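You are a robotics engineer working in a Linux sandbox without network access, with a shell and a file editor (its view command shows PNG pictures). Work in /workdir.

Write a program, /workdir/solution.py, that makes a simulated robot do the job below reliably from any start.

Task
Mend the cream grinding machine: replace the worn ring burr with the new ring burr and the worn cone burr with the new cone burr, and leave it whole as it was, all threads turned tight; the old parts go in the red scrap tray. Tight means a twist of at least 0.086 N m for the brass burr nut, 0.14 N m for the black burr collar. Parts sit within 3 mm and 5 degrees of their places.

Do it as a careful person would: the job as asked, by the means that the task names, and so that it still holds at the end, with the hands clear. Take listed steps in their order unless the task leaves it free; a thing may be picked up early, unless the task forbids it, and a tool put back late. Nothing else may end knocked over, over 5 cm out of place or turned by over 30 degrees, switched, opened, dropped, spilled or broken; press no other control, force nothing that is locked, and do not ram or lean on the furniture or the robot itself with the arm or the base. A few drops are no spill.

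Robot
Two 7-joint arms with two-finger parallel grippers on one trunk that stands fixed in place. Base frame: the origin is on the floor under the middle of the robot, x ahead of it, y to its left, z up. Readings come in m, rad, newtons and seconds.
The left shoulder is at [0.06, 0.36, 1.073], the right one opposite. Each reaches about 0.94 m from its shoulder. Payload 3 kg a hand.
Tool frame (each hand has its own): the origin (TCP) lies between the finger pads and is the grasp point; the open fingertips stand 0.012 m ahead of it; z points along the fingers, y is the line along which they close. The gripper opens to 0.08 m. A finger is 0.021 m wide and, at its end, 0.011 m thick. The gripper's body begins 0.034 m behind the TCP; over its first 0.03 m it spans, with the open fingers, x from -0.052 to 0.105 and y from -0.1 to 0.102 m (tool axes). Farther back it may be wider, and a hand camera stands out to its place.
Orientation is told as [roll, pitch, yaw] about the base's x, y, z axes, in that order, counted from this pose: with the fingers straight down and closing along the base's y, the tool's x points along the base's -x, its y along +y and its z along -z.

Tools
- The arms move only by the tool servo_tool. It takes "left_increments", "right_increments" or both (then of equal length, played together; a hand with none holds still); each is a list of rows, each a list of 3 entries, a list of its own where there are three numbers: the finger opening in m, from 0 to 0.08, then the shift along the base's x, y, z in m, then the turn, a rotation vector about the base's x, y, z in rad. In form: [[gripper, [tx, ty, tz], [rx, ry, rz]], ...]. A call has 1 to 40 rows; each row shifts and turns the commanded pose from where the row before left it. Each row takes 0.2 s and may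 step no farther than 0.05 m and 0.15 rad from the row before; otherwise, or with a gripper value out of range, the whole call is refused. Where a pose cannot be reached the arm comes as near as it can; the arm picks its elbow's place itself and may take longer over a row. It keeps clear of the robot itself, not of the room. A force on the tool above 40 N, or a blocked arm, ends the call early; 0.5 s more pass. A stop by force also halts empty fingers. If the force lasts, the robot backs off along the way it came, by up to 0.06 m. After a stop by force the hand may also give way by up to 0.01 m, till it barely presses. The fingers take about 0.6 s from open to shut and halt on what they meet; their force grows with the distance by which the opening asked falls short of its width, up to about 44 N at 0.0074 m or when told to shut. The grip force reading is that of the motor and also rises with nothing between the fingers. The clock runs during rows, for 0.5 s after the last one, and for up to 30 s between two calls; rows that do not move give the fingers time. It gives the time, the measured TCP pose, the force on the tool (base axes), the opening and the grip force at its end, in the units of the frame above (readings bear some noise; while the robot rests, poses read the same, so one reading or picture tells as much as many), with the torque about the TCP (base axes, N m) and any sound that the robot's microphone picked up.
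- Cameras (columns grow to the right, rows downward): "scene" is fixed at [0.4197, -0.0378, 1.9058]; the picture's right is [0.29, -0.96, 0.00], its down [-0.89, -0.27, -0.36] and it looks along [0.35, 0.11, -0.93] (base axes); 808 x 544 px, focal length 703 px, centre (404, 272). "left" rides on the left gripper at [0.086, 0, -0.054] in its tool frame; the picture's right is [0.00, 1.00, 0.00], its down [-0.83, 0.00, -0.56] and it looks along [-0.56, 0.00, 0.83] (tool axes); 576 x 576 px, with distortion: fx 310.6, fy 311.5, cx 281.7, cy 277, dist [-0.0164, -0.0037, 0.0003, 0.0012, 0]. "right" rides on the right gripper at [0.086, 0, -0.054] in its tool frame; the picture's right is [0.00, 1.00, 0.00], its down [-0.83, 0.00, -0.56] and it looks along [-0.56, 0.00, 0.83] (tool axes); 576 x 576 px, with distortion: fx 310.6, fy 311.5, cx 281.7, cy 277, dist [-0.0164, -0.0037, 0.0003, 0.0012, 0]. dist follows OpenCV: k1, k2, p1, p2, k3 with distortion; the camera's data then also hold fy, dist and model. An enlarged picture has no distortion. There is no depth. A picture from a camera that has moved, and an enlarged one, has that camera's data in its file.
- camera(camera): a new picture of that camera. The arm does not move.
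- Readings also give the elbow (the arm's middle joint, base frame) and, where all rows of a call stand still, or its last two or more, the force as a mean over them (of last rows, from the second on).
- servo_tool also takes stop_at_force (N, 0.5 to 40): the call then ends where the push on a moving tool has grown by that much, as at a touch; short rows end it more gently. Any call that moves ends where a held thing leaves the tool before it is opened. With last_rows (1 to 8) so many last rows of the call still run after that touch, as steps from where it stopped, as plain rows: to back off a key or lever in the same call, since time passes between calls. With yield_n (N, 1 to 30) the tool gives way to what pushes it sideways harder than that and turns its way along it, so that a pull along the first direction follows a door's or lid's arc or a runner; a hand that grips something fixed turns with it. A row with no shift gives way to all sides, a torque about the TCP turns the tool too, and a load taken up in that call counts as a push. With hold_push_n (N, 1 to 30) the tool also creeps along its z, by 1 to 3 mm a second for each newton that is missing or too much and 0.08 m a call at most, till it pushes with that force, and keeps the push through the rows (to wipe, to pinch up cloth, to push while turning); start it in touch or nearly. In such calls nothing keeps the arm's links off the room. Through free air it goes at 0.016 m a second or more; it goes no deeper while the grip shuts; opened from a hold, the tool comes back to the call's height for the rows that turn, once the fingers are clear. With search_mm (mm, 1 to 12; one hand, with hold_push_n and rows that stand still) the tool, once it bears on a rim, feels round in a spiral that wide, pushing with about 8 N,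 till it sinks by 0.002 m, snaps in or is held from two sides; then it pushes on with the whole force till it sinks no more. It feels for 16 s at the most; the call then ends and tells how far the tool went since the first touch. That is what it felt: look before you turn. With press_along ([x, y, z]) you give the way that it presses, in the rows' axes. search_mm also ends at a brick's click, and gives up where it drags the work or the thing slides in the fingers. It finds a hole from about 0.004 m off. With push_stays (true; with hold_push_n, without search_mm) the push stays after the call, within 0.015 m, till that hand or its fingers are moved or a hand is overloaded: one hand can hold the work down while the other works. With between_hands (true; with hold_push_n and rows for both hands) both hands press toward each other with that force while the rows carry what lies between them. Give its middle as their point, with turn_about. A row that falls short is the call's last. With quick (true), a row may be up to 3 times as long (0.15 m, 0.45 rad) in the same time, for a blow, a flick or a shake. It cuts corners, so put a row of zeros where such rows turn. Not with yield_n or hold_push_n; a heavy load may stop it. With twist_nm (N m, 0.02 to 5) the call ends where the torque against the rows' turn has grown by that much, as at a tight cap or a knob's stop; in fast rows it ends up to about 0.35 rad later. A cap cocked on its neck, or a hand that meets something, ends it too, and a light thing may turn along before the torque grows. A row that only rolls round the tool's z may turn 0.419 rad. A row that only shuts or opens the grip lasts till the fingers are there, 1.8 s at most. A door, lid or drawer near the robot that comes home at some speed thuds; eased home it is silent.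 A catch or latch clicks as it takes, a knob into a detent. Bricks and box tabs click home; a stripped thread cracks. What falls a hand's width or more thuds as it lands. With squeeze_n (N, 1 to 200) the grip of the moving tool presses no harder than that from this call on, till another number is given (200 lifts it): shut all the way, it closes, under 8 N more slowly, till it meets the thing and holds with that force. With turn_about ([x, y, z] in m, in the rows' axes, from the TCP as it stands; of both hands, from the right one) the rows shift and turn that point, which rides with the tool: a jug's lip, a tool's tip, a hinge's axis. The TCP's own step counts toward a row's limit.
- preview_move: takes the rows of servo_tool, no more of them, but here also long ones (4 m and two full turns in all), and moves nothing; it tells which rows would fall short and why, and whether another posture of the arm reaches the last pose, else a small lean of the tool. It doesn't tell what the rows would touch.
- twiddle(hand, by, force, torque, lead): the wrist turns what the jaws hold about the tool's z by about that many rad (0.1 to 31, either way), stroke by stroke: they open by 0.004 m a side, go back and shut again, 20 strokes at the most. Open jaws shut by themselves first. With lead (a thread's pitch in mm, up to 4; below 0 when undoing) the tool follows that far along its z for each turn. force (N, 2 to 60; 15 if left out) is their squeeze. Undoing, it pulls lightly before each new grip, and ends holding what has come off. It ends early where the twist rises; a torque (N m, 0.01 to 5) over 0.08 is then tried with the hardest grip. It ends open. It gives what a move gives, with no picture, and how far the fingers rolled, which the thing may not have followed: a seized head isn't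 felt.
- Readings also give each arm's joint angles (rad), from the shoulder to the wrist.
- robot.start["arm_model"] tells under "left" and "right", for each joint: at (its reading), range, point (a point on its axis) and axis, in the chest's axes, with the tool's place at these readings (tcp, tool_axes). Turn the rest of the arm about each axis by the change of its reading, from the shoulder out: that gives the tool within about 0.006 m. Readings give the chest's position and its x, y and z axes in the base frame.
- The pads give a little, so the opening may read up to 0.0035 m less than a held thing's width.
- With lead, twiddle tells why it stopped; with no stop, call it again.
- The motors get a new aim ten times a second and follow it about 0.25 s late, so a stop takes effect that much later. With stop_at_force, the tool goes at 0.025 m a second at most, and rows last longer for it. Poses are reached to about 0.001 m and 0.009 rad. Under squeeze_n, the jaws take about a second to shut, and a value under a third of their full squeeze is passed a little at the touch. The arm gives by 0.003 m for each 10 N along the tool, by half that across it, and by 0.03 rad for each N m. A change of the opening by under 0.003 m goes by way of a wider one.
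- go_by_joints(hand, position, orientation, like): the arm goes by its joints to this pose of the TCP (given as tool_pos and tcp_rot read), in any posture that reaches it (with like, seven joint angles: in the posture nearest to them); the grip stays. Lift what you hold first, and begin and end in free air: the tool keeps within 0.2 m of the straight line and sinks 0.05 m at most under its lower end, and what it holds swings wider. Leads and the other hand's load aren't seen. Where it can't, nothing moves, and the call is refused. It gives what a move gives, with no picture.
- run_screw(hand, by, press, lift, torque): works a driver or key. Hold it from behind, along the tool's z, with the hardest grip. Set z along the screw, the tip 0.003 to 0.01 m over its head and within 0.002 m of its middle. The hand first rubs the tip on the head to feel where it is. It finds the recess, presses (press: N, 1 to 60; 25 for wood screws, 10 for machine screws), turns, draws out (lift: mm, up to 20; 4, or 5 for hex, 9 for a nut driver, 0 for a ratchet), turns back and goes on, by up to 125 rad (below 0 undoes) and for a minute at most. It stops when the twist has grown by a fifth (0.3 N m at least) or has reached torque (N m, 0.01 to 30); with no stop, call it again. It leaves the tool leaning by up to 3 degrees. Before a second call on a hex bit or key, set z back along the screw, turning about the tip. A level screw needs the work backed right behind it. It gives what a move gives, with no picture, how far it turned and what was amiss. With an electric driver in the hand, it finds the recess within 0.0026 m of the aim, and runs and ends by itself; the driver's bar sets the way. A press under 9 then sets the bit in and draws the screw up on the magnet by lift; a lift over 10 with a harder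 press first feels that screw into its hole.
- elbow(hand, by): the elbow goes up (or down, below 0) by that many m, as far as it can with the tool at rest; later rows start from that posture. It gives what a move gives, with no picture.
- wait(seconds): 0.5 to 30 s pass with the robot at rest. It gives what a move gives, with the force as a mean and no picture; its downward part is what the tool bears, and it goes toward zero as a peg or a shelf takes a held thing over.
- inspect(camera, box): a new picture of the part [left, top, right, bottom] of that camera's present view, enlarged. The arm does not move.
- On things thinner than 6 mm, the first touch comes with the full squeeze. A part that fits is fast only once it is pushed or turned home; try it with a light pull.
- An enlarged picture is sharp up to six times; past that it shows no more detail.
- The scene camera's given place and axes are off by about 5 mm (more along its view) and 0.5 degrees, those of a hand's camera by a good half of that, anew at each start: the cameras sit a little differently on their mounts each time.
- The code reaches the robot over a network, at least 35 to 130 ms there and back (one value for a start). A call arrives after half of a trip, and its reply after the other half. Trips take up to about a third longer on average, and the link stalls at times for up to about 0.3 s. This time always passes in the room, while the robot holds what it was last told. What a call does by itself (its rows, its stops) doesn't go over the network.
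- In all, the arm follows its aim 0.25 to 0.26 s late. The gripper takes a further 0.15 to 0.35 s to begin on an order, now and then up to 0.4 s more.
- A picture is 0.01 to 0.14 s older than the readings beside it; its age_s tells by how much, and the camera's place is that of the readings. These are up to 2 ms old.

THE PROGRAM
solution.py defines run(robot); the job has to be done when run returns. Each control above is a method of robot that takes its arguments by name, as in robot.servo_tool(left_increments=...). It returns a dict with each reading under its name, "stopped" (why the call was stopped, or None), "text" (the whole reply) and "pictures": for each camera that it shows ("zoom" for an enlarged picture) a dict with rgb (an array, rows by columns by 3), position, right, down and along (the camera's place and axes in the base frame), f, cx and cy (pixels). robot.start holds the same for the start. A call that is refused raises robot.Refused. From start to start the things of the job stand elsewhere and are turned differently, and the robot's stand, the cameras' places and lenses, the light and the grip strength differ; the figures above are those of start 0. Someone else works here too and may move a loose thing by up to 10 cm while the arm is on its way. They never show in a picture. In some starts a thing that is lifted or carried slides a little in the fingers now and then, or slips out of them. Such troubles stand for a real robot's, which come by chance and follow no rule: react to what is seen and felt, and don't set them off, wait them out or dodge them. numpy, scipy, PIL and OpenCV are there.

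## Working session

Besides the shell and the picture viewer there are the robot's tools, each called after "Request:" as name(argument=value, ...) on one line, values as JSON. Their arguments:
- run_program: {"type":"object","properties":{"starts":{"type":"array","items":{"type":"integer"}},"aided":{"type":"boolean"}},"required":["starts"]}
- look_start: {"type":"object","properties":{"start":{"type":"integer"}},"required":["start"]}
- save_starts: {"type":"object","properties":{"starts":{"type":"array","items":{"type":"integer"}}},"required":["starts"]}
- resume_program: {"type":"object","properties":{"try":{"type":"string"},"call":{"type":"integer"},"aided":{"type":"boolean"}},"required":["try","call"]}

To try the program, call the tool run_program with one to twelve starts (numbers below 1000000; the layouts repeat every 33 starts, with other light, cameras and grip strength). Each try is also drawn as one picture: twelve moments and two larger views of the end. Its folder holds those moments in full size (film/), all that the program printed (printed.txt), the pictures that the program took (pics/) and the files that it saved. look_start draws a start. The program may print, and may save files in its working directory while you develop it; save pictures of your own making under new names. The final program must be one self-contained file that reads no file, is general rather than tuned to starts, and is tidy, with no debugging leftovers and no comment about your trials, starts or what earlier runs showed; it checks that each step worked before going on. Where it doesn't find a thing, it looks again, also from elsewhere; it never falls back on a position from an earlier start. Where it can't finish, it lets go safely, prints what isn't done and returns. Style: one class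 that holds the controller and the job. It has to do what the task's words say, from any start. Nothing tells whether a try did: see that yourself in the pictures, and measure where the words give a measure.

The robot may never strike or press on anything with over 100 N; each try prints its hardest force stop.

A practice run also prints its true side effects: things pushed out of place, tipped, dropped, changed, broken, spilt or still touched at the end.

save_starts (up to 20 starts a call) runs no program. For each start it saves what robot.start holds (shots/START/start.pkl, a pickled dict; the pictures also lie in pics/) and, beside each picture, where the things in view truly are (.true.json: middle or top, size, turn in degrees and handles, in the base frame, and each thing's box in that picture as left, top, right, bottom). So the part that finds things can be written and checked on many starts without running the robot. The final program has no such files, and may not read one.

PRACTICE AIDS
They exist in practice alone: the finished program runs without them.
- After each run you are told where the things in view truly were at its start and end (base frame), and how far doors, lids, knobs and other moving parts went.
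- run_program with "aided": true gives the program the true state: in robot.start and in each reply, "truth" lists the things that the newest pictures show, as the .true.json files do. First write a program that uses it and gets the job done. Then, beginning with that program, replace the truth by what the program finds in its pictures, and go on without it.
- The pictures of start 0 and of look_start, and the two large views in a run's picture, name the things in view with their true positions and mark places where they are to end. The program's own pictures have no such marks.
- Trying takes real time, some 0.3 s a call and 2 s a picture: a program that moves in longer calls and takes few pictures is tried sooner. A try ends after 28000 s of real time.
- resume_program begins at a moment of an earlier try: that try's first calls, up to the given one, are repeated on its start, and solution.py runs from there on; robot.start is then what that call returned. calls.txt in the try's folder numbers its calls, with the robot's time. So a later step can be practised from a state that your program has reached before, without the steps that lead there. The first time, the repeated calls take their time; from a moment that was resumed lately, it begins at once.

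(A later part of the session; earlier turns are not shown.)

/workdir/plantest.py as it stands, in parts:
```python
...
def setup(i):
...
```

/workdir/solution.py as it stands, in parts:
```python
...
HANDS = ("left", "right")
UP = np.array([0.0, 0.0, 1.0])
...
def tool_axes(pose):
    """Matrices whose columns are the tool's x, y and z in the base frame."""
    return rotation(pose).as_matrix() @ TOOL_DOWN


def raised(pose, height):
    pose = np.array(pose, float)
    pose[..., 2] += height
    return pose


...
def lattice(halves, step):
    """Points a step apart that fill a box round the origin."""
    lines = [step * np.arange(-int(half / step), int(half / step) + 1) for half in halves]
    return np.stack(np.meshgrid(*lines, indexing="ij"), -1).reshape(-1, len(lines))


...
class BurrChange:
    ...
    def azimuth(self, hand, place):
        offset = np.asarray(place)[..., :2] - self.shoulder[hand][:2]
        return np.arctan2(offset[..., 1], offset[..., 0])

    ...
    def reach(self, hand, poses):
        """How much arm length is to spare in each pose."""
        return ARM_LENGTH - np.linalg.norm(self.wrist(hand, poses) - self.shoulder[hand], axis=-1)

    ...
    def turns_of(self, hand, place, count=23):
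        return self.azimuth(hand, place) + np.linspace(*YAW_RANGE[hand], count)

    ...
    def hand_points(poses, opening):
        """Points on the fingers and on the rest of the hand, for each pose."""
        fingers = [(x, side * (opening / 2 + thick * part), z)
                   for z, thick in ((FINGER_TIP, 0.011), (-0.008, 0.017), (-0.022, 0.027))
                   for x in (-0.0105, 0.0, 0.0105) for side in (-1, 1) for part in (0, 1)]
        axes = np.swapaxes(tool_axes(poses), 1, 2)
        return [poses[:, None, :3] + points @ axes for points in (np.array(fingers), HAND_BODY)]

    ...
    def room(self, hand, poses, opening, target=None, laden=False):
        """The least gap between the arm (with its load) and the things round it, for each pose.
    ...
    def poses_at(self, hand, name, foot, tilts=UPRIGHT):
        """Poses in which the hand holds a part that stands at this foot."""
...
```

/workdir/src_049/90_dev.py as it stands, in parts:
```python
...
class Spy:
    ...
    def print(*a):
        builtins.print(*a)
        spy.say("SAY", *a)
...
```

View /workdir/runs/051_start600/film.png

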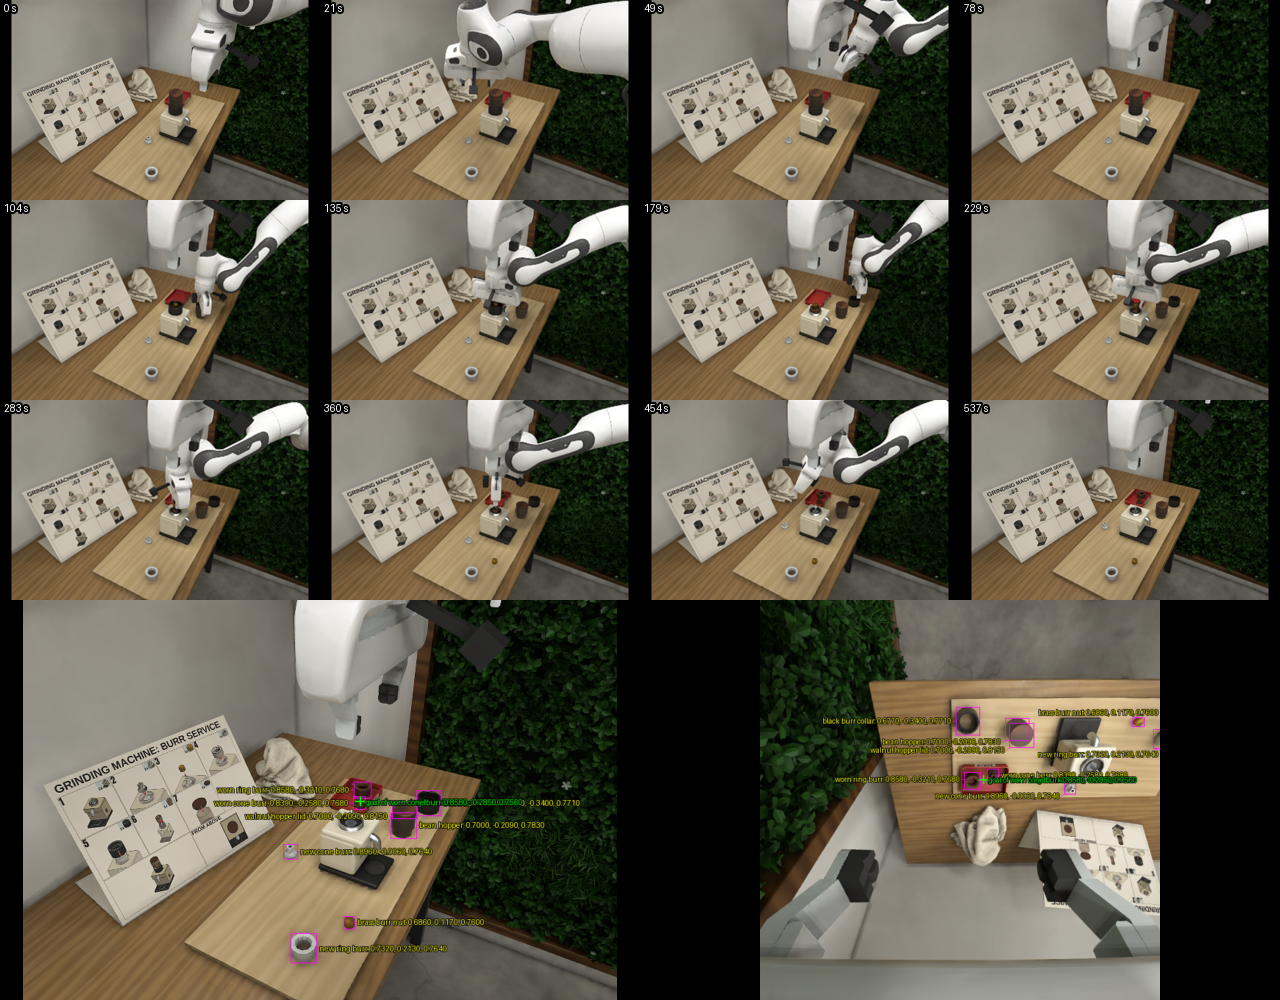

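```bash
cd /workdir && sed -n 660,1110p solution.py
```

```text
        """Shut the fingers. True if what they hold is as wide as the part."""
        self.set_fingers(hand, 0.0, squeeze_n=squeeze)
        for _ in range(3):
            if self.now[hand + "_grasp_force"] > 0.6 * min(squeeze, 30):
                break
            self.servo(hand, [self.aim[hand]] * 2)
        return self.holds(hand, name)

    def holds(self, hand, name):
        shape = shape_of(name)
        least, most = shape["width"], 2 * shape["radius"]
        if self.slanted[hand]:
            least, most = min(least, shape["height"]), 2 * size_of(name)
        return least - 0.004 < self.now[hand + "_width"] < most + 0.003

    def release(self, hand):
        if self.held[hand] == "hopper":
            self.hopper_yaw += self.aim[hand][5]
        self.held[hand] = None
        self.set_fingers(hand, self.now[hand + "_width"] + 0.012)

    def force(self, hand):
        """The mean force on the resting tool."""
        self.servo(hand, [self.aim[hand]] * 3)
        return np.array(self.now[hand + "_mean force"])

    def feel_round(self, hand, width):
        """Press the held part down lightly and feel for the way in."""
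        self.servo(hand, [self.aim[hand]] * 2, hold_push_n=8, search_mm=width)
        self.aim[hand] = self.measured(hand)

    # ------------------------------------------------------------------ room and reach

    def wrist(self, hand, poses):
        """Where the wrist is when it is turned towards the shoulder."""
        along = tool_axes(poses)[..., 2]
        flange = poses[..., :3] - WRIST_BACK * along
        inward = self.shoulder[hand] - flange
        inward -= along * np.sum(inward * along, -1, keepdims=True)
        return flange + WRIST_SIDE * inward / np.linalg.norm(inward, axis=-1, keepdims=True)

    def reach(self, hand, poses):
        """How much arm length is to spare in each pose."""
        return ARM_LENGTH - np.linalg.norm(self.wrist(hand, poses) - self.shoulder[hand], axis=-1)

    def within_reach(self, hand, poses):
        """The poses, drawn towards the shoulder as far as needed."""
        poses = np.array(poses)
        inward = self.shoulder[hand][:2] - poses[..., :2]
        inward /= np.linalg.norm(inward, axis=-1, keepdims=True)
        for _ in range(5):
            poses[..., :2] += inward * np.maximum(0.004 - self.reach(hand, poses), 0)[..., None]
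        return poses

    def fitters(self):
        """The hands that can work straight over the shaft."""
        poses = np.array([[*raised(self.machine, height), 0, 0, 0] for height in (0.13, 0.225)])
        return [hand for hand in HANDS if self.reach(hand, poses).min() > 0.004]

    def turns_of(self, hand, place, count=23):
        return self.azimuth(hand, place) + np.linspace(*YAW_RANGE[hand], count)

    @staticmethod
    def hand_points(poses, opening):
        """Points on the fingers and on the rest of the hand, for each pose."""
        fingers = [(x, side * (opening / 2 + thick * part), z)
                   for z, thick in ((FINGER_TIP, 0.011), (-0.008, 0.017), (-0.022, 0.027))
                   for x in (-0.0105, 0.0, 0.0105) for side in (-1, 1) for part in (0, 1)]
        axes = np.swapaxes(tool_axes(poses), 1, 2)
        return [poses[:, None, :3] + points @ axes for points in (np.array(fingers), HAND_BODY)]

    def load_points(self, hand, poses):
        """Points on the held part, for each pose."""
        points = surface(self.held[hand], *self.in_hand[hand])
        return poses[:, None, :3] + points @ np.swapaxes(tool_axes(poses), 1, 2)

    def lowest(self, hand, poses):
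        """The height of the lowest point of the held part and the fingers, for each pose."""
        fingers = self.hand_points(poses, shape_of(self.held[hand])["width"])[0]
        return np.hstack([self.load_points(hand, poses), fingers])[..., 2].min(1)

    def on_board(self, points):
        """Points given in the board's frame, in the base frame."""
        return self.board + points @ turned(self.board_yaw).T

    def ground(self, points):
        """The height of the table, the board, the tray's floor or the machine at each point."""
        level = np.full(np.shape(points)[:-1], self.machine[2])
        if self.board is not None:
            level[~within(points, self.board, self.board_yaw, BOARD_HALF)] -= BOARD_THICKNESS
        if self.tray is not None:
            level[within(points, self.tray, self.tray_yaw, TRAY_HALF)] = self.tray[2] + TRAY_FLOOR
        for middle, halves, yaw, _, top in self.machine_boxes()[1::-1]:
            level[within(points, middle, yaw, halves)] = top
        return level

    def machine_boxes(self):
        return [(self.machine + turned(self.machine_yaw) @ ((a + b) / 2, (c + d) / 2, 0),
                 ((b - a) / 2, (d - c) / 2), self.machine_yaw, 0, self.machine[2] + top)
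                for a, b, c, d, top in MACHINE_BOXES]

    def obstacles(self, without=()):
        """Upright rounded boxes: middle, half sizes, yaw, rounding and top."""
        found = self.machine_boxes()
        found += [(self.machine, (0, 0), 0, radius, self.machine[2] + top)
                  for radius, top in ((0.028, 0.122), (0.004, 0.149))]
        parts = {name: (raised(self.machine, shape_of(name)["seat"]), UP) for name in self.fitted}
        parts.update({name: (foot, UP) for name, foot in self.perched.items()}, **self.loose)
        for name, (foot, axis) in parts.items():
            if name not in without:
                radius = shape_of(name)["radius"]
                found += [(end, (0, 0), 0, radius, end[2] + radius * np.hypot(*axis[:2]))
                          for end in (foot, foot + axis * shape_of(name)["height"])]
        if self.tray is not None:
            for k, side in itertools.product((0, 1), (-1, 1)):
                halves, offset = np.array(TRAY_HALF), np.zeros(3)
                offset[k], halves[k] = side * (halves[k] - 0.002), 0.002
                found.append((self.tray + turned(self.tray_yaw) @ offset, halves, self.tray_yaw, 0,
                              self.tray[2] + TRAY_HEIGHT))
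        return found + [(point, (0, 0), 0, 0.035, point[2]) for point in self.blocked]

    def surroundings(self):
        """Obstacles for what stands behind the board and beside the table."""
        middle, yaw = self.machine if self.board is None else self.board, self.board_yaw
        return [(middle + turned(yaw) @ offset, halves, yaw, 0, middle[2] + top)
                for offset, halves, top in SURROUNDINGS]

    def room(self, hand, poses, opening, target=None, laden=False):
        """The least gap between the arm (with its load) and the things round it, for each pose.

        The hand may touch the target."""
        poses = np.atleast_2d(poses)
        fingers, body = self.hand_points(poses, opening)
        others = self.obstacles(without=(target,)) + self.surroundings()
        footing = surface(target, *self.loose[target])[:, 2].min() if target in self.loose else 0.0
        higher = [obstacle for obstacle in others if obstacle[-1] > footing + 0.003]
        gaps = [clearance(fingers, higher).min(1), clearance(body, others).min(1),
                body[..., 2].min(1) - self.machine[2]]
        if target:  # nothing else may come between the pads
            swept = [self.hand_points(poses, opening - 0.005 * k)[0] for k in range(1, 5)]
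            gaps.append(clearance(np.hstack(swept), higher).min(1) + 0.002)
        wrist = self.wrist(hand, poses)[:, None]
        elbow = self.shoulder[hand] + (wrist - self.shoulder[hand]) * 0.4 + 0.04 * UP
        hinge = np.cross(elbow - wrist, tool_axes(poses)[:, None, :, 2])
        hinge /= np.linalg.norm(hinge, axis=-1, keepdims=True)
        bone = wrist + (elbow - wrist) * np.linspace(0, 0.6, 5)[:, None]
        forearm = np.hstack([bone + hinge * side for side in (-0.07, 0.0, 0.07)])
        gaps += [clearance(forearm, others).min(1) - 0.06,
                 forearm[..., 2].min(1) - self.machine[2] - 0.06]
        if laden:
            gaps.append(clearance(self.load_points(hand, poses), others).min(1))
        return np.min(gaps, 0)

    def poses_at(self, hand, name, foot, tilts=UPRIGHT):
        """Poses in which the hand holds a part that stands at this foot."""
        shape = shape_of(name)
        poses = np.array([[*raised(foot, shape["grip"]), *tilt, yaw]
                          for tilt in tilts for yaw in self.turns_of(hand, foot)])
        poses[:, 2] += 0.007 * np.abs(np.sin(poses[:, 4]))
        tips = self.hand_points(poses, gape(name))[0][..., 2].min(1)
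        return raised(poses, np.maximum(foot[2] + 0.002 - tips, 0))

    def placing_poses(self, hand, spot, tilts):
        """Poses in which the held part is down on this spot."""
        poses = np.array([[0, 0, 0, *tilt, yaw]
                          for tilt in tilts for yaw in self.turns_of(hand, spot)])
        middles = self.load_points(hand, poses)[..., :2].mean(1)
        poses[:, :3] = spot - np.c_[middles, self.lowest(hand, poses)]
        return poses

    def merits(self, hand, poses, opening, target=None, laden=False, cost=None):
        """How handy each of the poses is: minus infinity if it will not do."""
        if cost is None:
            cost = np.abs(poses[:, 3:5]) @ (0.05, 0.03) + 0.004 * poses[:, 3:5].any(1)
        for failed in self.failed_poses[hand]:
            alike = np.linalg.norm((poses - failed) / np.repeat([0.012, 0.4], 3), axis=1) < 1
            cost = cost + 0.02 * alike
        spare = np.minimum(self.reach(hand, poses), self.reach(hand, raised(poses, 0.06)))
        room, possible = np.zeros(len(poses)), (spare > 0.004) & np.isfinite(cost)
        if possible.any():
            room[possible] = self.room(hand, poses[possible], opening, target, laden)
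        merit = np.minimum(room, 0.018) + 0.3 * np.minimum(spare, 0.015) - cost \
            - 0.0006 * np.abs(poses[:, 5] - self.azimuth(hand, poses))
        return np.where(room < 0.003, -np.inf, merit)

    def handiest(self, hand, poses, *conditions, **more):
        """The best of the poses: (merit, pose), or None if none will do."""
        merit = self.merits(hand, poses, *conditions, **more)
        return (merit.max(), poses[np.argmax(merit)]) if np.isfinite(merit.max()) else None

    def pick_pose(self, hand, name):
        """How the hand can best get at a loose part: (merit, pose), or None."""
        foot, axis = self.loose[name]
        if lean_of(axis) > 0.1:
            return self.tilted_pose(hand, name, foot, axis)
        for tilts in (UPRIGHT, PITCHED, LEANING):
            option = self.handiest(hand, self.poses_at(hand, name, foot, tilts), gape(name), name)
            if option and option[0] > (0.009 if tilts is UPRIGHT else 0.0):
                break
        return option

    def awkward_pose(self, hand, name):
        """Like pick_pose, with any grip that will hold, for a part that is hemmed in."""
        return self.tilted_pose(hand, name, *self.loose[name], hemmed_in=True)

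    def tilted_pose(self, hand, name, foot, axis, hemmed_in=False):
        """How to grip a part that is not upright or is hemmed in: (merit, pose), or None.

        Best is a grip square to its axis, so that a turn about the closing line rights it."""
        shape = shape_of(name)
        yaws = self.turns_of(hand, foot)
        low, high = yaws[[0, -1]]
        bearing, quarters = np.arctan2(axis[1], axis[0]), np.pi / 2 * np.arange(-6, 7)
        offsets, rolls = [0j], [0.0]  # an offset goes along the tool's x and, imaginary, its z
        if hemmed_in:
            offsets, rolls = [0, -0.005j, -0.004, 0.004], [0.0, -0.2, 0.2]
            yaws = np.r_[yaws, bearing + quarters, self.machine_yaw + quarters]
        elif lean_of(axis) < 3.0:
            yaws = bearing + quarters[::2]
        pitches = np.clip([lean_of(axis), -lean_of(axis), *np.linspace(-0.8, 1, 19)], -0.8, 1)
        shifts, offsets, *turns = map(np.ravel, np.meshgrid(
            np.array([0.0, -0.2, 0.2]) * shape["height"], offsets, rolls, pitches,
            yaws[(low <= yaws) & (yaws <= high)]))
        poses = np.c_[(foot + np.outer(shape["grip"] - 0.006 + shifts, axis), *turns)]
        near = self.reach(hand, poses) > -0.015
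        if not near.any():
            return None
        poses, shifts, offsets = poses[near], shifts[near], offsets[near]
        axes = tool_axes(poses)
        corners = (surface(name, foot, axis) - poses[:, None, :3]) @ axes
        offsets -= 1j * np.maximum(-corners[..., 2].min(1) - PALM - 0.002, 0)
        middles = (corners[..., 1].max(1) + corners[..., 1].min(1)) / 2
        steps = np.c_[offsets.real, middles, offsets.imag - 0.006]
        poses[:, :3] += np.sum(axes * steps[:, None], 2)
        tips, body = self.hand_points(poses, gape(name))
        lift = np.maximum(np.max(self.ground(tips) + 0.002 - tips[..., 2], 1),
                          self.machine[2] + 0.005 - body[..., 2].min(1)).clip(0)
        poses[:, 2] += lift
        spine = foot + np.outer(np.arange(0.001, shape["height"] - 0.0015, 0.001), axis)
        spine = np.abs((spine - poses[:, None, :3]) @ axes)
        covered = 0.001 * np.sum((spine[..., 0] < 0.0095) & (spine[..., 2] < 0.011), 1)
        held_axis = axis @ axes
        lean, slant = askew(held_axis), np.abs(held_axis[:, 1])
        remains = np.abs(lean + np.clip(-lean, *LOW_PITCH_RANGE))
        remains = np.arccos(np.cos(remains) * np.hypot(held_axis[:, 0], held_axis[:, 2]) / 1.0001)
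        cost = 0.012 * np.abs(lean) + 0.004 * (np.abs(lean) > 0.01) + 0.03 * remains \
            + 0.03 * quarter_turns(name, remains) + lift + 2 * np.abs(offsets) \
            + 0.5 * np.abs(shifts) + 0.1 * slant * (1 - slant) + 0.03 * np.abs(poses[:, 3]) \
            + 3 * np.maximum(0.008 - covered, 0)
        unfit = (np.ptp(corners[..., 1], axis=1) > gape(name) - 0.007) | (covered < 0.003) \
            | (slant > (0.8 if "bore" in shape else 1.1))
        return self.handiest(hand, poses, gape(name), name, cost=np.where(unfit, np.inf, cost))

    def in_the_way(self, name):
        """Another loose part that helps to keep both hands from this one, or None."""
        parts = self.loose
        others = [other for other in parts if other != name and not self.in_tray(other)
                  and any(self.pick_pose(hand, other) for hand in HANDS)]
        others.sort(key=lambda other: np.linalg.norm(parts[other][0] - parts[name][0]))
        for group in (g for count in (1, 2, 3) for g in itertools.combinations(others[:3], count)):
            self.loose = {other: parts[other] for other in parts if other not in group}
            free = any(self.pick_pose(h, name) or self.awkward_pose(h, name) for h in HANDS)
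            self.loose = parts
            if free:
                return group[0]
        return None

    def wall_pose(self, hand, name):
        """How the hand best pinches the near wall of a hollow part: (least gap, pose), or None."""
        shape = shape_of(name)
        foot, axis = self.loose[name]
        if "bore" not in shape or lean_of(axis) > 0.1:
            return None
        turns = self.poses_at(hand, name, foot, lattice((0.5, 0.5), 0.16))[:, 3:]
        for step in (0.1, 0.05, 0.025, 0.012, 0.006):
            poses = np.c_[0 * turns, turns]
            closing, along = np.moveaxis(tool_axes(poses), -1, 0)[1:]
            closing = closing * np.sign(closing @ (self.shoulder[hand] - foot))[:, None]
            poses[:, :3] = raised(foot, shape["height"] - 0.0055) - FINGER_TIP * along \
                + WALL_OPENING / 2 * closing + (shape["bore"] - 0.0085) * closing * (1, 1, 0)
            gaps = np.min([self.reach(hand, poses), self.room(hand, poses, WALL_OPENING, name),
                           self.hand_points(poses, WALL_OPENING)[0][..., 2].min(1) - foot[2]], 0)
            best = np.argsort(0.001 * np.abs(turns[:, :2]).sum(1) - np.minimum(gaps, 0.01))[:10]
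            turns = (turns[best, None] + lattice((1, 1, 1), 1) * step).reshape(-1, 3)
        gap, pose = gaps[best[0]], poses[best[0]]
        return (gap, pose) if gap > 0 and self.drag_way(hand, name, pose) is not None else None

    def drag_way(self, hand, name, pose):
        """The shift by which the hand, from this pose, takes a part out into the open."""
        foot, radius = self.loose[name][0], shape_of(name)["radius"]
        spots, merit = self.spot_merits(name, [hand])
        others = self.obstacles(without=(name,))
        for k in np.argsort(np.linalg.norm(spots - foot, axis=1) - 2 * merit):
            shifts = np.linspace(0, 1, 12)[:, None] * (spots[k] - foot)
            poses = pose + np.c_[shifts, 0 * shifts]
            gaps = np.array([clearance(foot + shifts + 0.005 * UP, others) - radius,
                             self.reach(hand, poses), self.room(hand, poses, WALL_OPENING, name)])
            if np.all(gaps >= np.minimum(gaps[:, :1], 0.005) - 0.0002):
                return shifts[-1]
        return None

    def righting_pitches(self, hand):
        """Pitches of the tool at which the held part can be set down, the best first."""
        axis = self.in_hand[hand][1]
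        lean = askew(axis)
        if abs(lean) < 0.1 or abs(axis[1]) > 0.8:
            return [0.0, -0.15, 0.15]
        return np.clip(-lean, *LOW_PITCH_RANGE) + np.sign(lean) * np.array([0.0, 0.15, 0.3, 0.5])

    def bare_board(self, name, gap):
        """Places on the board at which a part stands this far from all else."""
        radius = shape_of(name)["radius"]
        halves = np.array(BOARD_HALF) - radius - 0.01
        spots = self.on_board(lattice((*halves, 0.0), 0.012))
        spots = spots[~within(spots, self.tray, self.tray_yaw, TRAY_HALF)]
        others = self.obstacles(without=(name,)) + self.surroundings()
        gaps = clearance(raised(spots, 0.005), others) - radius
        return spots[gaps > gap], gaps[gaps > gap]

    def spot_merits(self, name, takers):
        """Places to set a part down at, and how well each keeps it out of the way."""
        shape = shape_of(name)
        spots, gaps = self.bare_board(name, 0.012)
        merit = np.minimum(gaps, 0.075) - 0.1 * np.linalg.norm(spots - self.machine, axis=1)
        for other, (foot, _) in self.loose.items():
            if other == name or (self.in_tray(other) and name != "hopper"):
                continue
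            wanted = 0.17 if "hopper" in (name, other) else 0.1
            merit -= 0.5 * np.maximum(wanted - np.linalg.norm(spots - foot, axis=1), 0)
            options = [option for option in (self.pick_pose(h, other) for h in HANDS) if option]
            if options and not self.in_tray(other):
                pose = max(options, key=lambda option: option[0])[1]
                points = np.hstack(self.hand_points(pose[None], 0.08))[0]
                points = points[points[:, 2] < self.machine[2] + shape["height"] + 0.01]
                near = np.linalg.norm(spots[:, None, :2] - points[:, :2], axis=2).min(1, initial=1)
                merit[near < shape["radius"] + 0.015] -= 0.1
        tcp = np.c_[raised(spots, shape["grip"]), np.zeros((len(spots), 3))]
        spare = {hand: self.reach(hand, tcp) for hand in HANDS}
        if len(self.fitters()) == 1 and name in OLD_BUILD and name in NEW_BUILD:
            merit -= np.maximum(np.minimum(*spare.values()) + 0.04, 0)  # where burrs change hands
        merit[np.max([spare[hand] for hand in takers], 0) < 0.012] -= 1.0
        return spots, merit

    def ease_of_fetching(self, name, foot, axis, takers):
        """The merit of the best pose in which one of the takers could get at a part here."""
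        options = [self.tilted_pose(hand, name, foot, axis) if axis[2] < 1 else
                   self.handiest(hand, self.poses_at(hand, name, foot), gape(name))
                   for hand in takers]
        return max([option[0] for option in options if option], default=-0.25)

    def free_spot(self, hand, name, takers):
        """The pose in which to set the held part down so that one of the takers can fetch it."""
        held_axis = self.in_hand[hand][1]
        apart, takers = (0.01, takers) if lean_of(-held_axis) < 0.1 else (0.04, HANDS)
        spots, merit = self.spot_merits(name, takers)
        best = (-np.inf, None)
        for rank, pitch in enumerate(self.righting_pitches(hand)):
            tried, found = [], 0
            for k in np.argsort(-merit):
                if any(np.linalg.norm(spots[k] - spot) < apart for spot in tried):
                    continue
                poses = self.placing_poses(hand, spots[k], [(0.0, pitch)])
                here = self.merits(hand, poses, gape(name), cost=0.0)
                if not np.isfinite(here.max()):
                    continue
                for j in [j for j in np.argsort(-here) if np.isfinite(here[j])]:
                    foot, axis = resting(name, spots[k], tool_axes(poses[j]) @ held_axis)
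                    later = self.ease_of_fetching(name, foot, axis, takers)
                    option = (merit[k] + 2 * (here[j] + later) - 0.1 * (rank > 0), poses[j])
                    best = max(best, option, key=lambda each: each[0])
                    if abs(axis[2]) == 1:  # on its end, the yaw makes no difference
                        break
                tried.append(spots[k])
                found += 1 if later > -0.25 else 0.1
                if found >= 12:
                    break
            if best[0] > -0.1:
                break
        return best[1]

    def tray_pose(self, hand, name):
        """The pose in which to set a worn part into the tray, or None if there is none."""
        shape = shape_of(name)
        opening = shape["width"] + 0.012
        first = not any(self.in_tray(other) for other in self.loose)
        options = []
        for spot in lattice((0.019, 0.037, 0.0), 0.009):
            foot = raised(self.tray + turned(self.tray_yaw) @ spot, TRAY_FLOOR)
            poses = self.placing_poses(hand, foot, SLIGHT)
            option = self.handiest(hand, poses, opening, laden=True)
            if option:
                options.append((option[0] + first * abs(spot[1]), option[1]))
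        return max(options, key=lambda option: option[0])[1] if options else None

    def in_tray(self, name):
        if name not in self.loose:
            return False
        middle = middle_of(name, *self.loose[name])
        return within(middle, self.tray, self.tray_yaw, np.array(TRAY_HALF) - 0.012)

    def way(self, hand, goal):
        """Poses that lead from where the hand is to over the goal, as high as needed."""
        start, load = self.aim[hand], self.held[hand]
        opening = max(self.opening[hand], self.now[hand + "_width"])
        share = np.linspace(0, 1, 25)
        progress = share * np.linalg.norm((goal - start) * [1, 1, 0, 0.1, 0.1, 0.1])
        at_ends = self.room(hand, np.array([start, goal]), opening, laden=bool(load))

        def is_free(way, growth):
            """Whether the room grows from what it is at the ends to what is wanted."""
            needed = np.min(at_ends + growth * np.c_[progress, progress[::-1]], 1) - 0.001
            needed = np.minimum(needed, headroom(load) if load else 0.018)
            return np.all(self.room(hand, way, opening, laden=bool(load)) >= needed)

        ceiling = self.machine[2] + 0.45
        for level in np.arange(min(start[2], goal[2], ceiling - 0.01), ceiling, 0.01):
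            ends = np.array([start, goal])
            ends[:, 2] = np.maximum(ends[:, 2], level)
            ends = self.within_reach(hand, ends)
            line = ends[0] + np.outer(share, ends[1] - ends[0])
            way = self.within_reach(hand, line)
            if is_free(way, 0.3):
                break
        gone = share[::2] * np.hypot(*(goal - start)[:2])
        for flat, slope in itertools.product((0.12, 0.08, 0.04, 0.0), (1, 3)) if load else ():
            # A part is carried low where it can be, and comes in level.
            sinking = np.maximum(slope * (gone[::-1] - flat), np.minimum(gone[::-1], 0.005))
            heights = np.minimum(start[2] + slope * gone, goal[2] + sinking)
            heights = np.minimum(np.interp(share, share[::2], heights), way[:, 2])
            lower = self.within_reach(hand, raised(way, heights - way[:, 2]))
            if is_free(lower, 0.1):
                way = lower
                break
        return ends if np.allclose(way, line, atol=0.001) else way[::2]

    def go(self, hand, goal):
        """Rise, cross over and sink to the goal. False if that was cut short or a part was lost."""
        other, load = HANDS[hand == "left"], self.held[hand]
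        if load and not self.holds(hand, load):
            return False
        if np.linalg.norm(self.aim[other][:3] - self.rest[other][:3]) > 0.02 \
                and goal is not self.rest[hand]:
            self.go(other, self.rest[other])
        self.tuck_elbow(hand)
        way = self.way(hand, goal)
        if load is None:
            return self.travel(hand, [*way, goal], speed=0.22, settle=2) is None
        stop = self.travel(hand, way, 0.15, settle=0) or self.travel(hand, goal, 0.06, settle=2)
        return stop is None and self.holds(hand, load)

    # ------------------------------------------------------------------ seeing
```

```bash
cd /workdir && cat plantest.py | head -60; diff src_038a/20_plan.py src_pinch/20_plan.py | head -80; diff src_038a/40_job.py src_pinch/40_job.py | head -40; ls src_rake; diff src_038a/20_plan.py src_rake/20_plan.py | head -90
```

```text
import pickle, json, time, sys, numpy as np, solution as S
np.set_printoptions(precision=3,suppress=True,linewidth=200)
class R: Refused=Exception
TRUE = {"hopper": "bean hopper", "collar": "black burr collar", "new ring": "new ring burr", "new cone": "new cone burr"}
def setup(i):
    r=R(); r.start=pickle.load(open(f'shots/{i}/start.pkl','rb'))
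    T={}
    for c in ['scene','left','right']:
        for t in json.load(open(f'shots/{i}/pics/000_{c}.true.json'))['things']: T[t['name']]=t
    j=S.BurrChange(r)
    foot=lambda n: np.r_[T[TRUE[n]]['centre'][:2],T[TRUE[n]]['foot_top_z'][0]]
    j.machine=foot('collar')-0.114*S.UP; j.tray=np.array(T['scrap']['top'])-0.004*S.UP
    j.board=j.machine+(0.02,0,0)
    for n in('new ring','new cone'):
        t=T[TRUE[n]]
        if t['tilt']>3:
            a=np.radians(t['tilt']); axis=np.array([-np.sin(a),0,np.cos(a)])
            j.loose[n]=(np.array(t['centre'])-0.012*axis,axis)
        else: j.loose[n]=(foot(n),S.UP)
    return j
def hold(j,h,n):
    j.held[h]=n; j.in_hand[h]=(np.array([0,0,S.shape_of(n)['grip']]),np.array([0,0,-1.]))
if __name__=='__main__':
  for i in (map(int,sys.argv[1:]) if len(sys.argv)>1 else range(33)):
    j=setup(i)
    t0=time.time(); out=[]
    f=j.fitters(); h=f[-1]
    for n in reversed(S.OLD_BUILD):
        j.fitted.remove(n); hold(j,h,n)
        if n.startswith('worn'):
            if h!='right':
                p=j.free_spot(h,n,['right']); out.append(('stage',(p-np.r_[j.machine,0,0,0])[[0,1,5]].round(2).tolist()))
            hold(j,'right',n)
            p=j.tray_pose('right',n); ref=j.tray
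        else: p=j.free_spot(h,n,f); ref=j.machine
        if p is None: out.append((n,None)); continue
        j.loose[n]=(np.r_[p[:2],j.ground(p[:3])],S.UP); out.append((n,(p-np.r_[ref,0,0,0])[[0,1,3,4,5]].round(3).tolist()))
    o2=[]
    for n in S.NEW_BUILD:
        o={hh:j.pick_pose(hh,n) for hh in S.HANDS}
        o2.append((n,{k[0]:(round(float(v[0]),3),v[1][3:5].round(1).tolist()) for k,v in o.items() if v}))
        if not any(o[hh] for hh in f) and any(o.values()):
            hh=[k for k in o if o[k]][0]; hold(j,hh,n); p=j.free_spot(hh,n,f)
            j.loose[n]=(np.r_[p[:2],j.ground(p[:3])],S.UP)
            o={hh:j.pick_pose(hh,n) for hh in f}
            o2.append(('over',(p[:2]-j.machine[:2]).round(2).tolist(),{k[0]:(round(float(v[0]),3),v[1][3:5].round(1).tolist()) for k,v in o.items() if v}))
        j.loose.pop(n); j.fitted.append(n)
    print(i,j.machine[:2],f,f'{time.time()-t0:.1f}s',[o for o in out if o[0].startswith(("worn","stage")) or o[1] is None],'\n     ',[o for o in o2 if o[0] in('new cone','new ring','over') or not o[1]],flush=True)
240c240,259
<         shape = shape_of(name)
---
>         shape, foot = shape_of(name), self.loose[name][0]
> 
>         def offset(_, closing):
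>             closing = closing * np.sign(closing @ (self.shoulder[hand] - foot))[:, None]
>             return closing * (pinch_gape(name) / 2 + (shape["bore"] - 0.0085) * (1 - UP))
> 
>         return self.pinch_pose(hand, name, 0.5, offset) if "bore" in shape else None
> 
>     def top_pose(self, hand, name):
>         """How the fingertips' lower corners best pinch a small part: (least gap, pose), or None."""
>         def offset(across, _):
>             return across * 0.006 * np.clip(across[:, 2:] / 0.3, -1, 1)
> 
>         small = 2 * shape_of(name)["radius"] < 0.035
>         return self.pinch_pose(hand, name, 0.85, offset) if small else None
> 
>     def pinch_pose(self, hand, name, tilt, offset):
>         """The roomiest pose with the fingertips just under a part's top, to drag it from.
> 
>         They are off its axis by offset(the tool's x, the tool's y)."""
242c261
<         if "bore" not in shape or lean_of(axis) > 0.1:
---
>         if lean_of(axis) > 0.1:
244c263,265
<         turns = self.poses_at(hand, name, foot, lattice((0.5, 0.5), 0.16))[:, 3:]
---
>         aim, opening = raised(foot, shape_of(name)["height"] - 0.0055), pinch_gape(name)
>         turns = self.poses_at(hand, name, foot, lattice((tilt, tilt), 0.16))[:, 3:]
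>         low, high = self.turns_of(hand, foot, 2)
246,252c267,272
<             poses = np.c_[0 * turns, turns]
<             closing, along = np.moveaxis(tool_axes(poses), -1, 0)[1:]
<             closing = closing * np.sign(closing @ (self.shoulder[hand] - foot))[:, None]
<             poses[:, :3] = raised(foot, shape["height"] - 0.0055) - FINGER_TIP * along \
<                 + WALL_OPENING / 2 * closing + (shape["bore"] - 0.0085) * closing * (1, 1, 0)
<             gaps = np.min([self.reach(hand, poses), self.room(hand, poses, WALL_OPENING, name),
<                            self.hand_points(poses, WALL_OPENING)[0][..., 2].min(1) - foot[2]], 0)
---
>             turns = np.clip(turns, (-1, -1, low - 0.2), (1, 1, high + 0.2))
>             across, closing, along = np.moveaxis(tool_axes(np.c_[0 * turns, turns]), -1, 0)
>             poses = np.c_[aim - FINGER_TIP * along + offset(across, closing), turns]
>             gaps = np.min([self.reach(hand, poses), self.room(hand, poses, opening, name) + SLACK,
>                            self.hand_points(poses, opening)[0][..., 2].min(1) - foot[2],
>                            0.1 * (0.55 - np.abs(closing[:, 2]))], 0)
267c287,288
<                              self.reach(hand, poses), self.room(hand, poses, WALL_OPENING, name)])
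---
>                              self.room(hand, poses, pinch_gape(name), name),
>                              self.reach(hand, poses)])
154c154
<                     and min(self.room(hand, pose, opening, name)[0], self.reach(hand, pose)) > 0:
---
>                     and self.room(hand, pose, opening, name) > -SLACK and self.reach(hand, pose) > 0:
167,168c167,168
<         """Take a hollow part that no hand gets round by its wall, and out into the open."""
<         pose = self.approach(hand, name, plan, WALL_OPENING)
---
>         """Pinch a part that no hand gets round, and take it out into the open."""
>         pose = self.approach(hand, name, plan, pinch_gape(name))
172c172
<         self.set_fingers(hand, WALL_OPENING)
---
>         self.set_fingers(hand, pinch_gape(name))
178c178
<             self.set_fingers(hand, WALL_OPENING + 0.004)
---
>             self.set_fingers(hand, pinch_gape(name) + 0.004)
279c279
<                           (self.awkward_pose, self.pick)):
---
>                           (self.awkward_pose, self.pick), (self.top_pose, self.drag)):
00_head.py
05_pictures.py
10_motion.py
20_plan.py
30_see.py
40_job.py
80_run.py
90_dev.py
244,249c244,247
<         turns = self.poses_at(hand, name, foot, lattice((0.5, 0.5), 0.16))[:, 3:]
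<         for step in (0.1, 0.05, 0.025, 0.012, 0.006):
<             poses = np.c_[0 * turns, turns]
<             closing, along = np.moveaxis(tool_axes(poses), -1, 0)[1:]
<             closing = closing * np.sign(closing @ (self.shoulder[hand] - foot))[:, None]
<             poses[:, :3] = raised(foot, shape["height"] - 0.0055) - FINGER_TIP * along \
---
> 
>         def place(axes):
>             closing = axes[..., 1] * np.sign(axes[..., 1] @ (self.shoulder[hand] - foot))[:, None]
>             return raised(foot, shape["height"] - 0.0055) - FINGER_TIP * axes[..., 2] \
251,252c249,277
<             gaps = np.min([self.reach(hand, poses), self.room(hand, poses, WALL_OPENING, name),
<                            self.hand_points(poses, WALL_OPENING)[0][..., 2].min(1) - foot[2]], 0)
---
> 
>         return self.dragging_pose(hand, name, WALL_OPENING, 0.5, place)
> 
>     def pinning_pose(self, hand, name):
>         """How one open finger best presses on top of a small part: (least gap, pose), or None."""
>         if kind_of(name) not in ("cone", "nut"):
>             return None
>         points = surface(name, *self.loose[name])
>         top = points[points[:, 2] > points[:, 2].max() - 0.0005].mean(0)
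> 
>         def place(side, axes):
>             rise = np.clip(axes[:, 2] / 0.1, -1, 1)
>             lowest = (0.0, side * 0.0455, FINGER_TIP) - rise * (0.0105, 0.0055, 0.0)
>             return top - np.sum(axes * lowest[:, None], 2)
> 
>         options = [self.dragging_pose(hand, name, 0.08, 0.85, partial(place, s)) for s in (-1, 1)]
>         return max(filter(None, options), key=lambda option: option[0], default=None)
> 
>     def dragging_pose(self, hand, name, opening, tilt, place):
>         """The roomiest pose from which to drag a part, where place(tool axes) gives the TCP."""
>         foot = self.loose[name][0]
>         turns = self.poses_at(hand, name, foot, lattice((tilt, tilt), 0.16))[:, 3:]
>         low, high = self.turns_of(hand, foot, 2) + (-0.2, 0.2)
>         for step in (0.1, 0.05, 0.025, 0.012, 0.006):
>             turns = np.clip(turns, (-1, -1, low), (1, 1, high))
>             poses = np.c_[place(tool_axes(np.c_[0 * turns, turns])), turns]
>             tips = self.hand_points(poses, opening)[0]
>             gaps = np.min([self.reach(hand, poses), self.room(hand, poses, opening, name),
>                            tips[..., 2].min(1) - self.ground(foot)], 0)
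256c281,283
<         return (gap, pose) if gap > 0 and self.drag_way(hand, name, pose) is not None else None
---
>         if gap > 0 and self.drag_way(hand, name, pose, opening) is not None:
>             return gap, pose
>         return None
258c285
<     def drag_way(self, hand, name, pose):
---
>     def drag_way(self, hand, name, pose, opening):
260a288
>         foot = np.r_[foot[:2], self.machine[2]]
263c291,292
<         for k in np.argsort(np.linalg.norm(spots - foot, axis=1) - 2 * merit):
---
>         lengths = np.linalg.norm(spots - foot, axis=1)
>         for k in [k for k in np.argsort(lengths - 2 * merit) if lengths[k] > 0.02]:
267c296
<                              self.reach(hand, poses), self.room(hand, poses, WALL_OPENING, name)])
---
>                              self.reach(hand, poses), self.room(hand, poses, opening, name)])
```

```bash
cd /workdir && cat > x50.py <<'EOF'
import sys,time,pickle, plantest, numpy as np
from solution import *
import os
j=plantest.setup(6)
r=j.robot
print(j.machine, j.shoulder)
z=j.machine[2]; j.fitted=[]
j.loose.update({'hopper':(np.array([.7,-.209,z]),UP),'collar':(np.array([.677,-.34,z]),UP),'nut':(np.array([.686,.117,z]),UP)})
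name='new cone'; foot=np.array([.896,-.006,z]); j.loose[name]=(foot,UP)
for hand in HANDS:
  for depth in (0.026,0.030):
    for opening in (0.04,0.03):
        turns=j.poses_at(hand,name,foot,lattice((0.9,0.9),0.15))[:,3:]
        low,high=j.turns_of(hand,foot,2)
        for step in (0.1,0.05,0.025,0.012,0.006):
            turns=np.clip(turns,(-1,-1,low),(1,1,high))
            poses=np.c_[np.tile(raised(foot,depth),(len(turns),1)),turns]
            g=np.array([j.reach(hand,poses),j.room(hand,poses,opening,name),j.hand_points(poses,opening)[0][...,2].min(1)-z])
            best=np.argsort(-g.min(0))[:10]
            turns=(turns[best,None]+lattice((1,1,1),1)*step).reshape(-1,3)
        print(hand,depth,opening,poses[best[0]],g[:,best[0]]*1000, tool_axes(poses[best[0]])[2], j.azimuth(hand,foot))
EOF
python3 x50.py; sed -n 1,60p runs/051_start600/calls.txt | tail -1; awk '$2>400' runs/051_start600/calls.txt | awk '{printf "%s:%s:%s  ", $1,$2,substr($4,1,4)} END{print ""}'
```

```text
[ 0.763 -0.04   0.752] {'left': array([0.06 , 0.36 , 1.073]), 'right': array([ 0.06 , -0.36 ,  1.073])}
left 0.026 0.04 [ 0.896 -0.006  0.778  0.65   0.563 -2.928] [-16.698 -16.655  -3.548] [ 0.534  0.512 -0.673] -0.41257354098620025
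left 0.026 0.03 [ 0.896 -0.006  0.778  0.65   0.563 -2.928] [-16.698 -16.655  -0.989] [ 0.534  0.512 -0.673] -0.41257354098620025
left 0.03 0.04 [ 0.896 -0.006  0.782  0.675  0.562 -2.902] [-15.167 -15.053   0.085] [ 0.533  0.529 -0.661] -0.41257354098620025
left 0.03 0.03 [ 0.896 -0.006  0.782  0.675  0.562 -2.902] [-15.167 -15.053   2.729] [ 0.533  0.529 -0.661] -0.41257354098620025
right 0.026 0.04 [ 0.896 -0.006  0.778 -0.425  0.425  2.89 ] [-21.543 -21.444   0.066] [ 0.412 -0.376 -0.83 ] 0.40046690843443256
right 0.026 0.03 [ 0.896 -0.006  0.778 -0.425  0.425  2.89 ] [-21.543 -21.444   1.944] [ 0.412 -0.376 -0.83 ] 0.40046690843443256
right 0.03 0.04 [ 0.896 -0.006  0.782 -0.388  0.462  2.865] [-19.512 -19.494   4.877] [ 0.446 -0.339 -0.829] 0.40046690843443256
right 0.03 0.03 [ 0.896 -0.006  0.782 -0.388  0.462  2.865] [-19.512 -19.494   6.571] [ 0.446 -0.339 -0.829] 0.40046690843443256
60 99.2 s inspect
220:400.4:insp  221:403.4:serv  222:403.5:came  223:403.8:insp  224:410.2:serv  225:412.8:serv  226:412.8:came  227:413.2:insp  228:415.5:insp  229:419.0:insp  230:424.9:serv  231:427.3:serv  232:427.4:came  233:427.8:insp  234:431.7:insp  235:433.9:insp  236:439.2:serv  237:441.7:serv  238:441.8:came  239:442.2:insp  240:443.9:insp  241:446.1:insp  242:453.8:serv  243:453.8:came  244:454.2:insp  245:456.0:insp  246:458.4:insp  247:465.2:serv  248:465.3:came  249:465.8:insp  250:467.6:insp  251:470.5:insp  252:475.8:serv  253:479.0:serv  254:479.0:came  255:479.3:insp  256:482.0:insp  257:483.5:insp  258:486.6:serv  259:486.6:came  260:486.9:insp  261:489.4:insp  262:491.8:insp  263:497.0:serv  264:500.0:serv  265:500.0:came  266:500.4:insp  267:503.2:insp  268:505.4:insp  269:511.2:serv  270:513.8:serv  271:513.8:came  272:514.2:insp  273:516.7:insp  274:519.5:insp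  275:524.5:serv  276:527.1:serv  277:527.1:came  278:527.5:insp  279:529.5:insp  280:531.3:insp  281:534.1:serv  282:536.7:serv  
```

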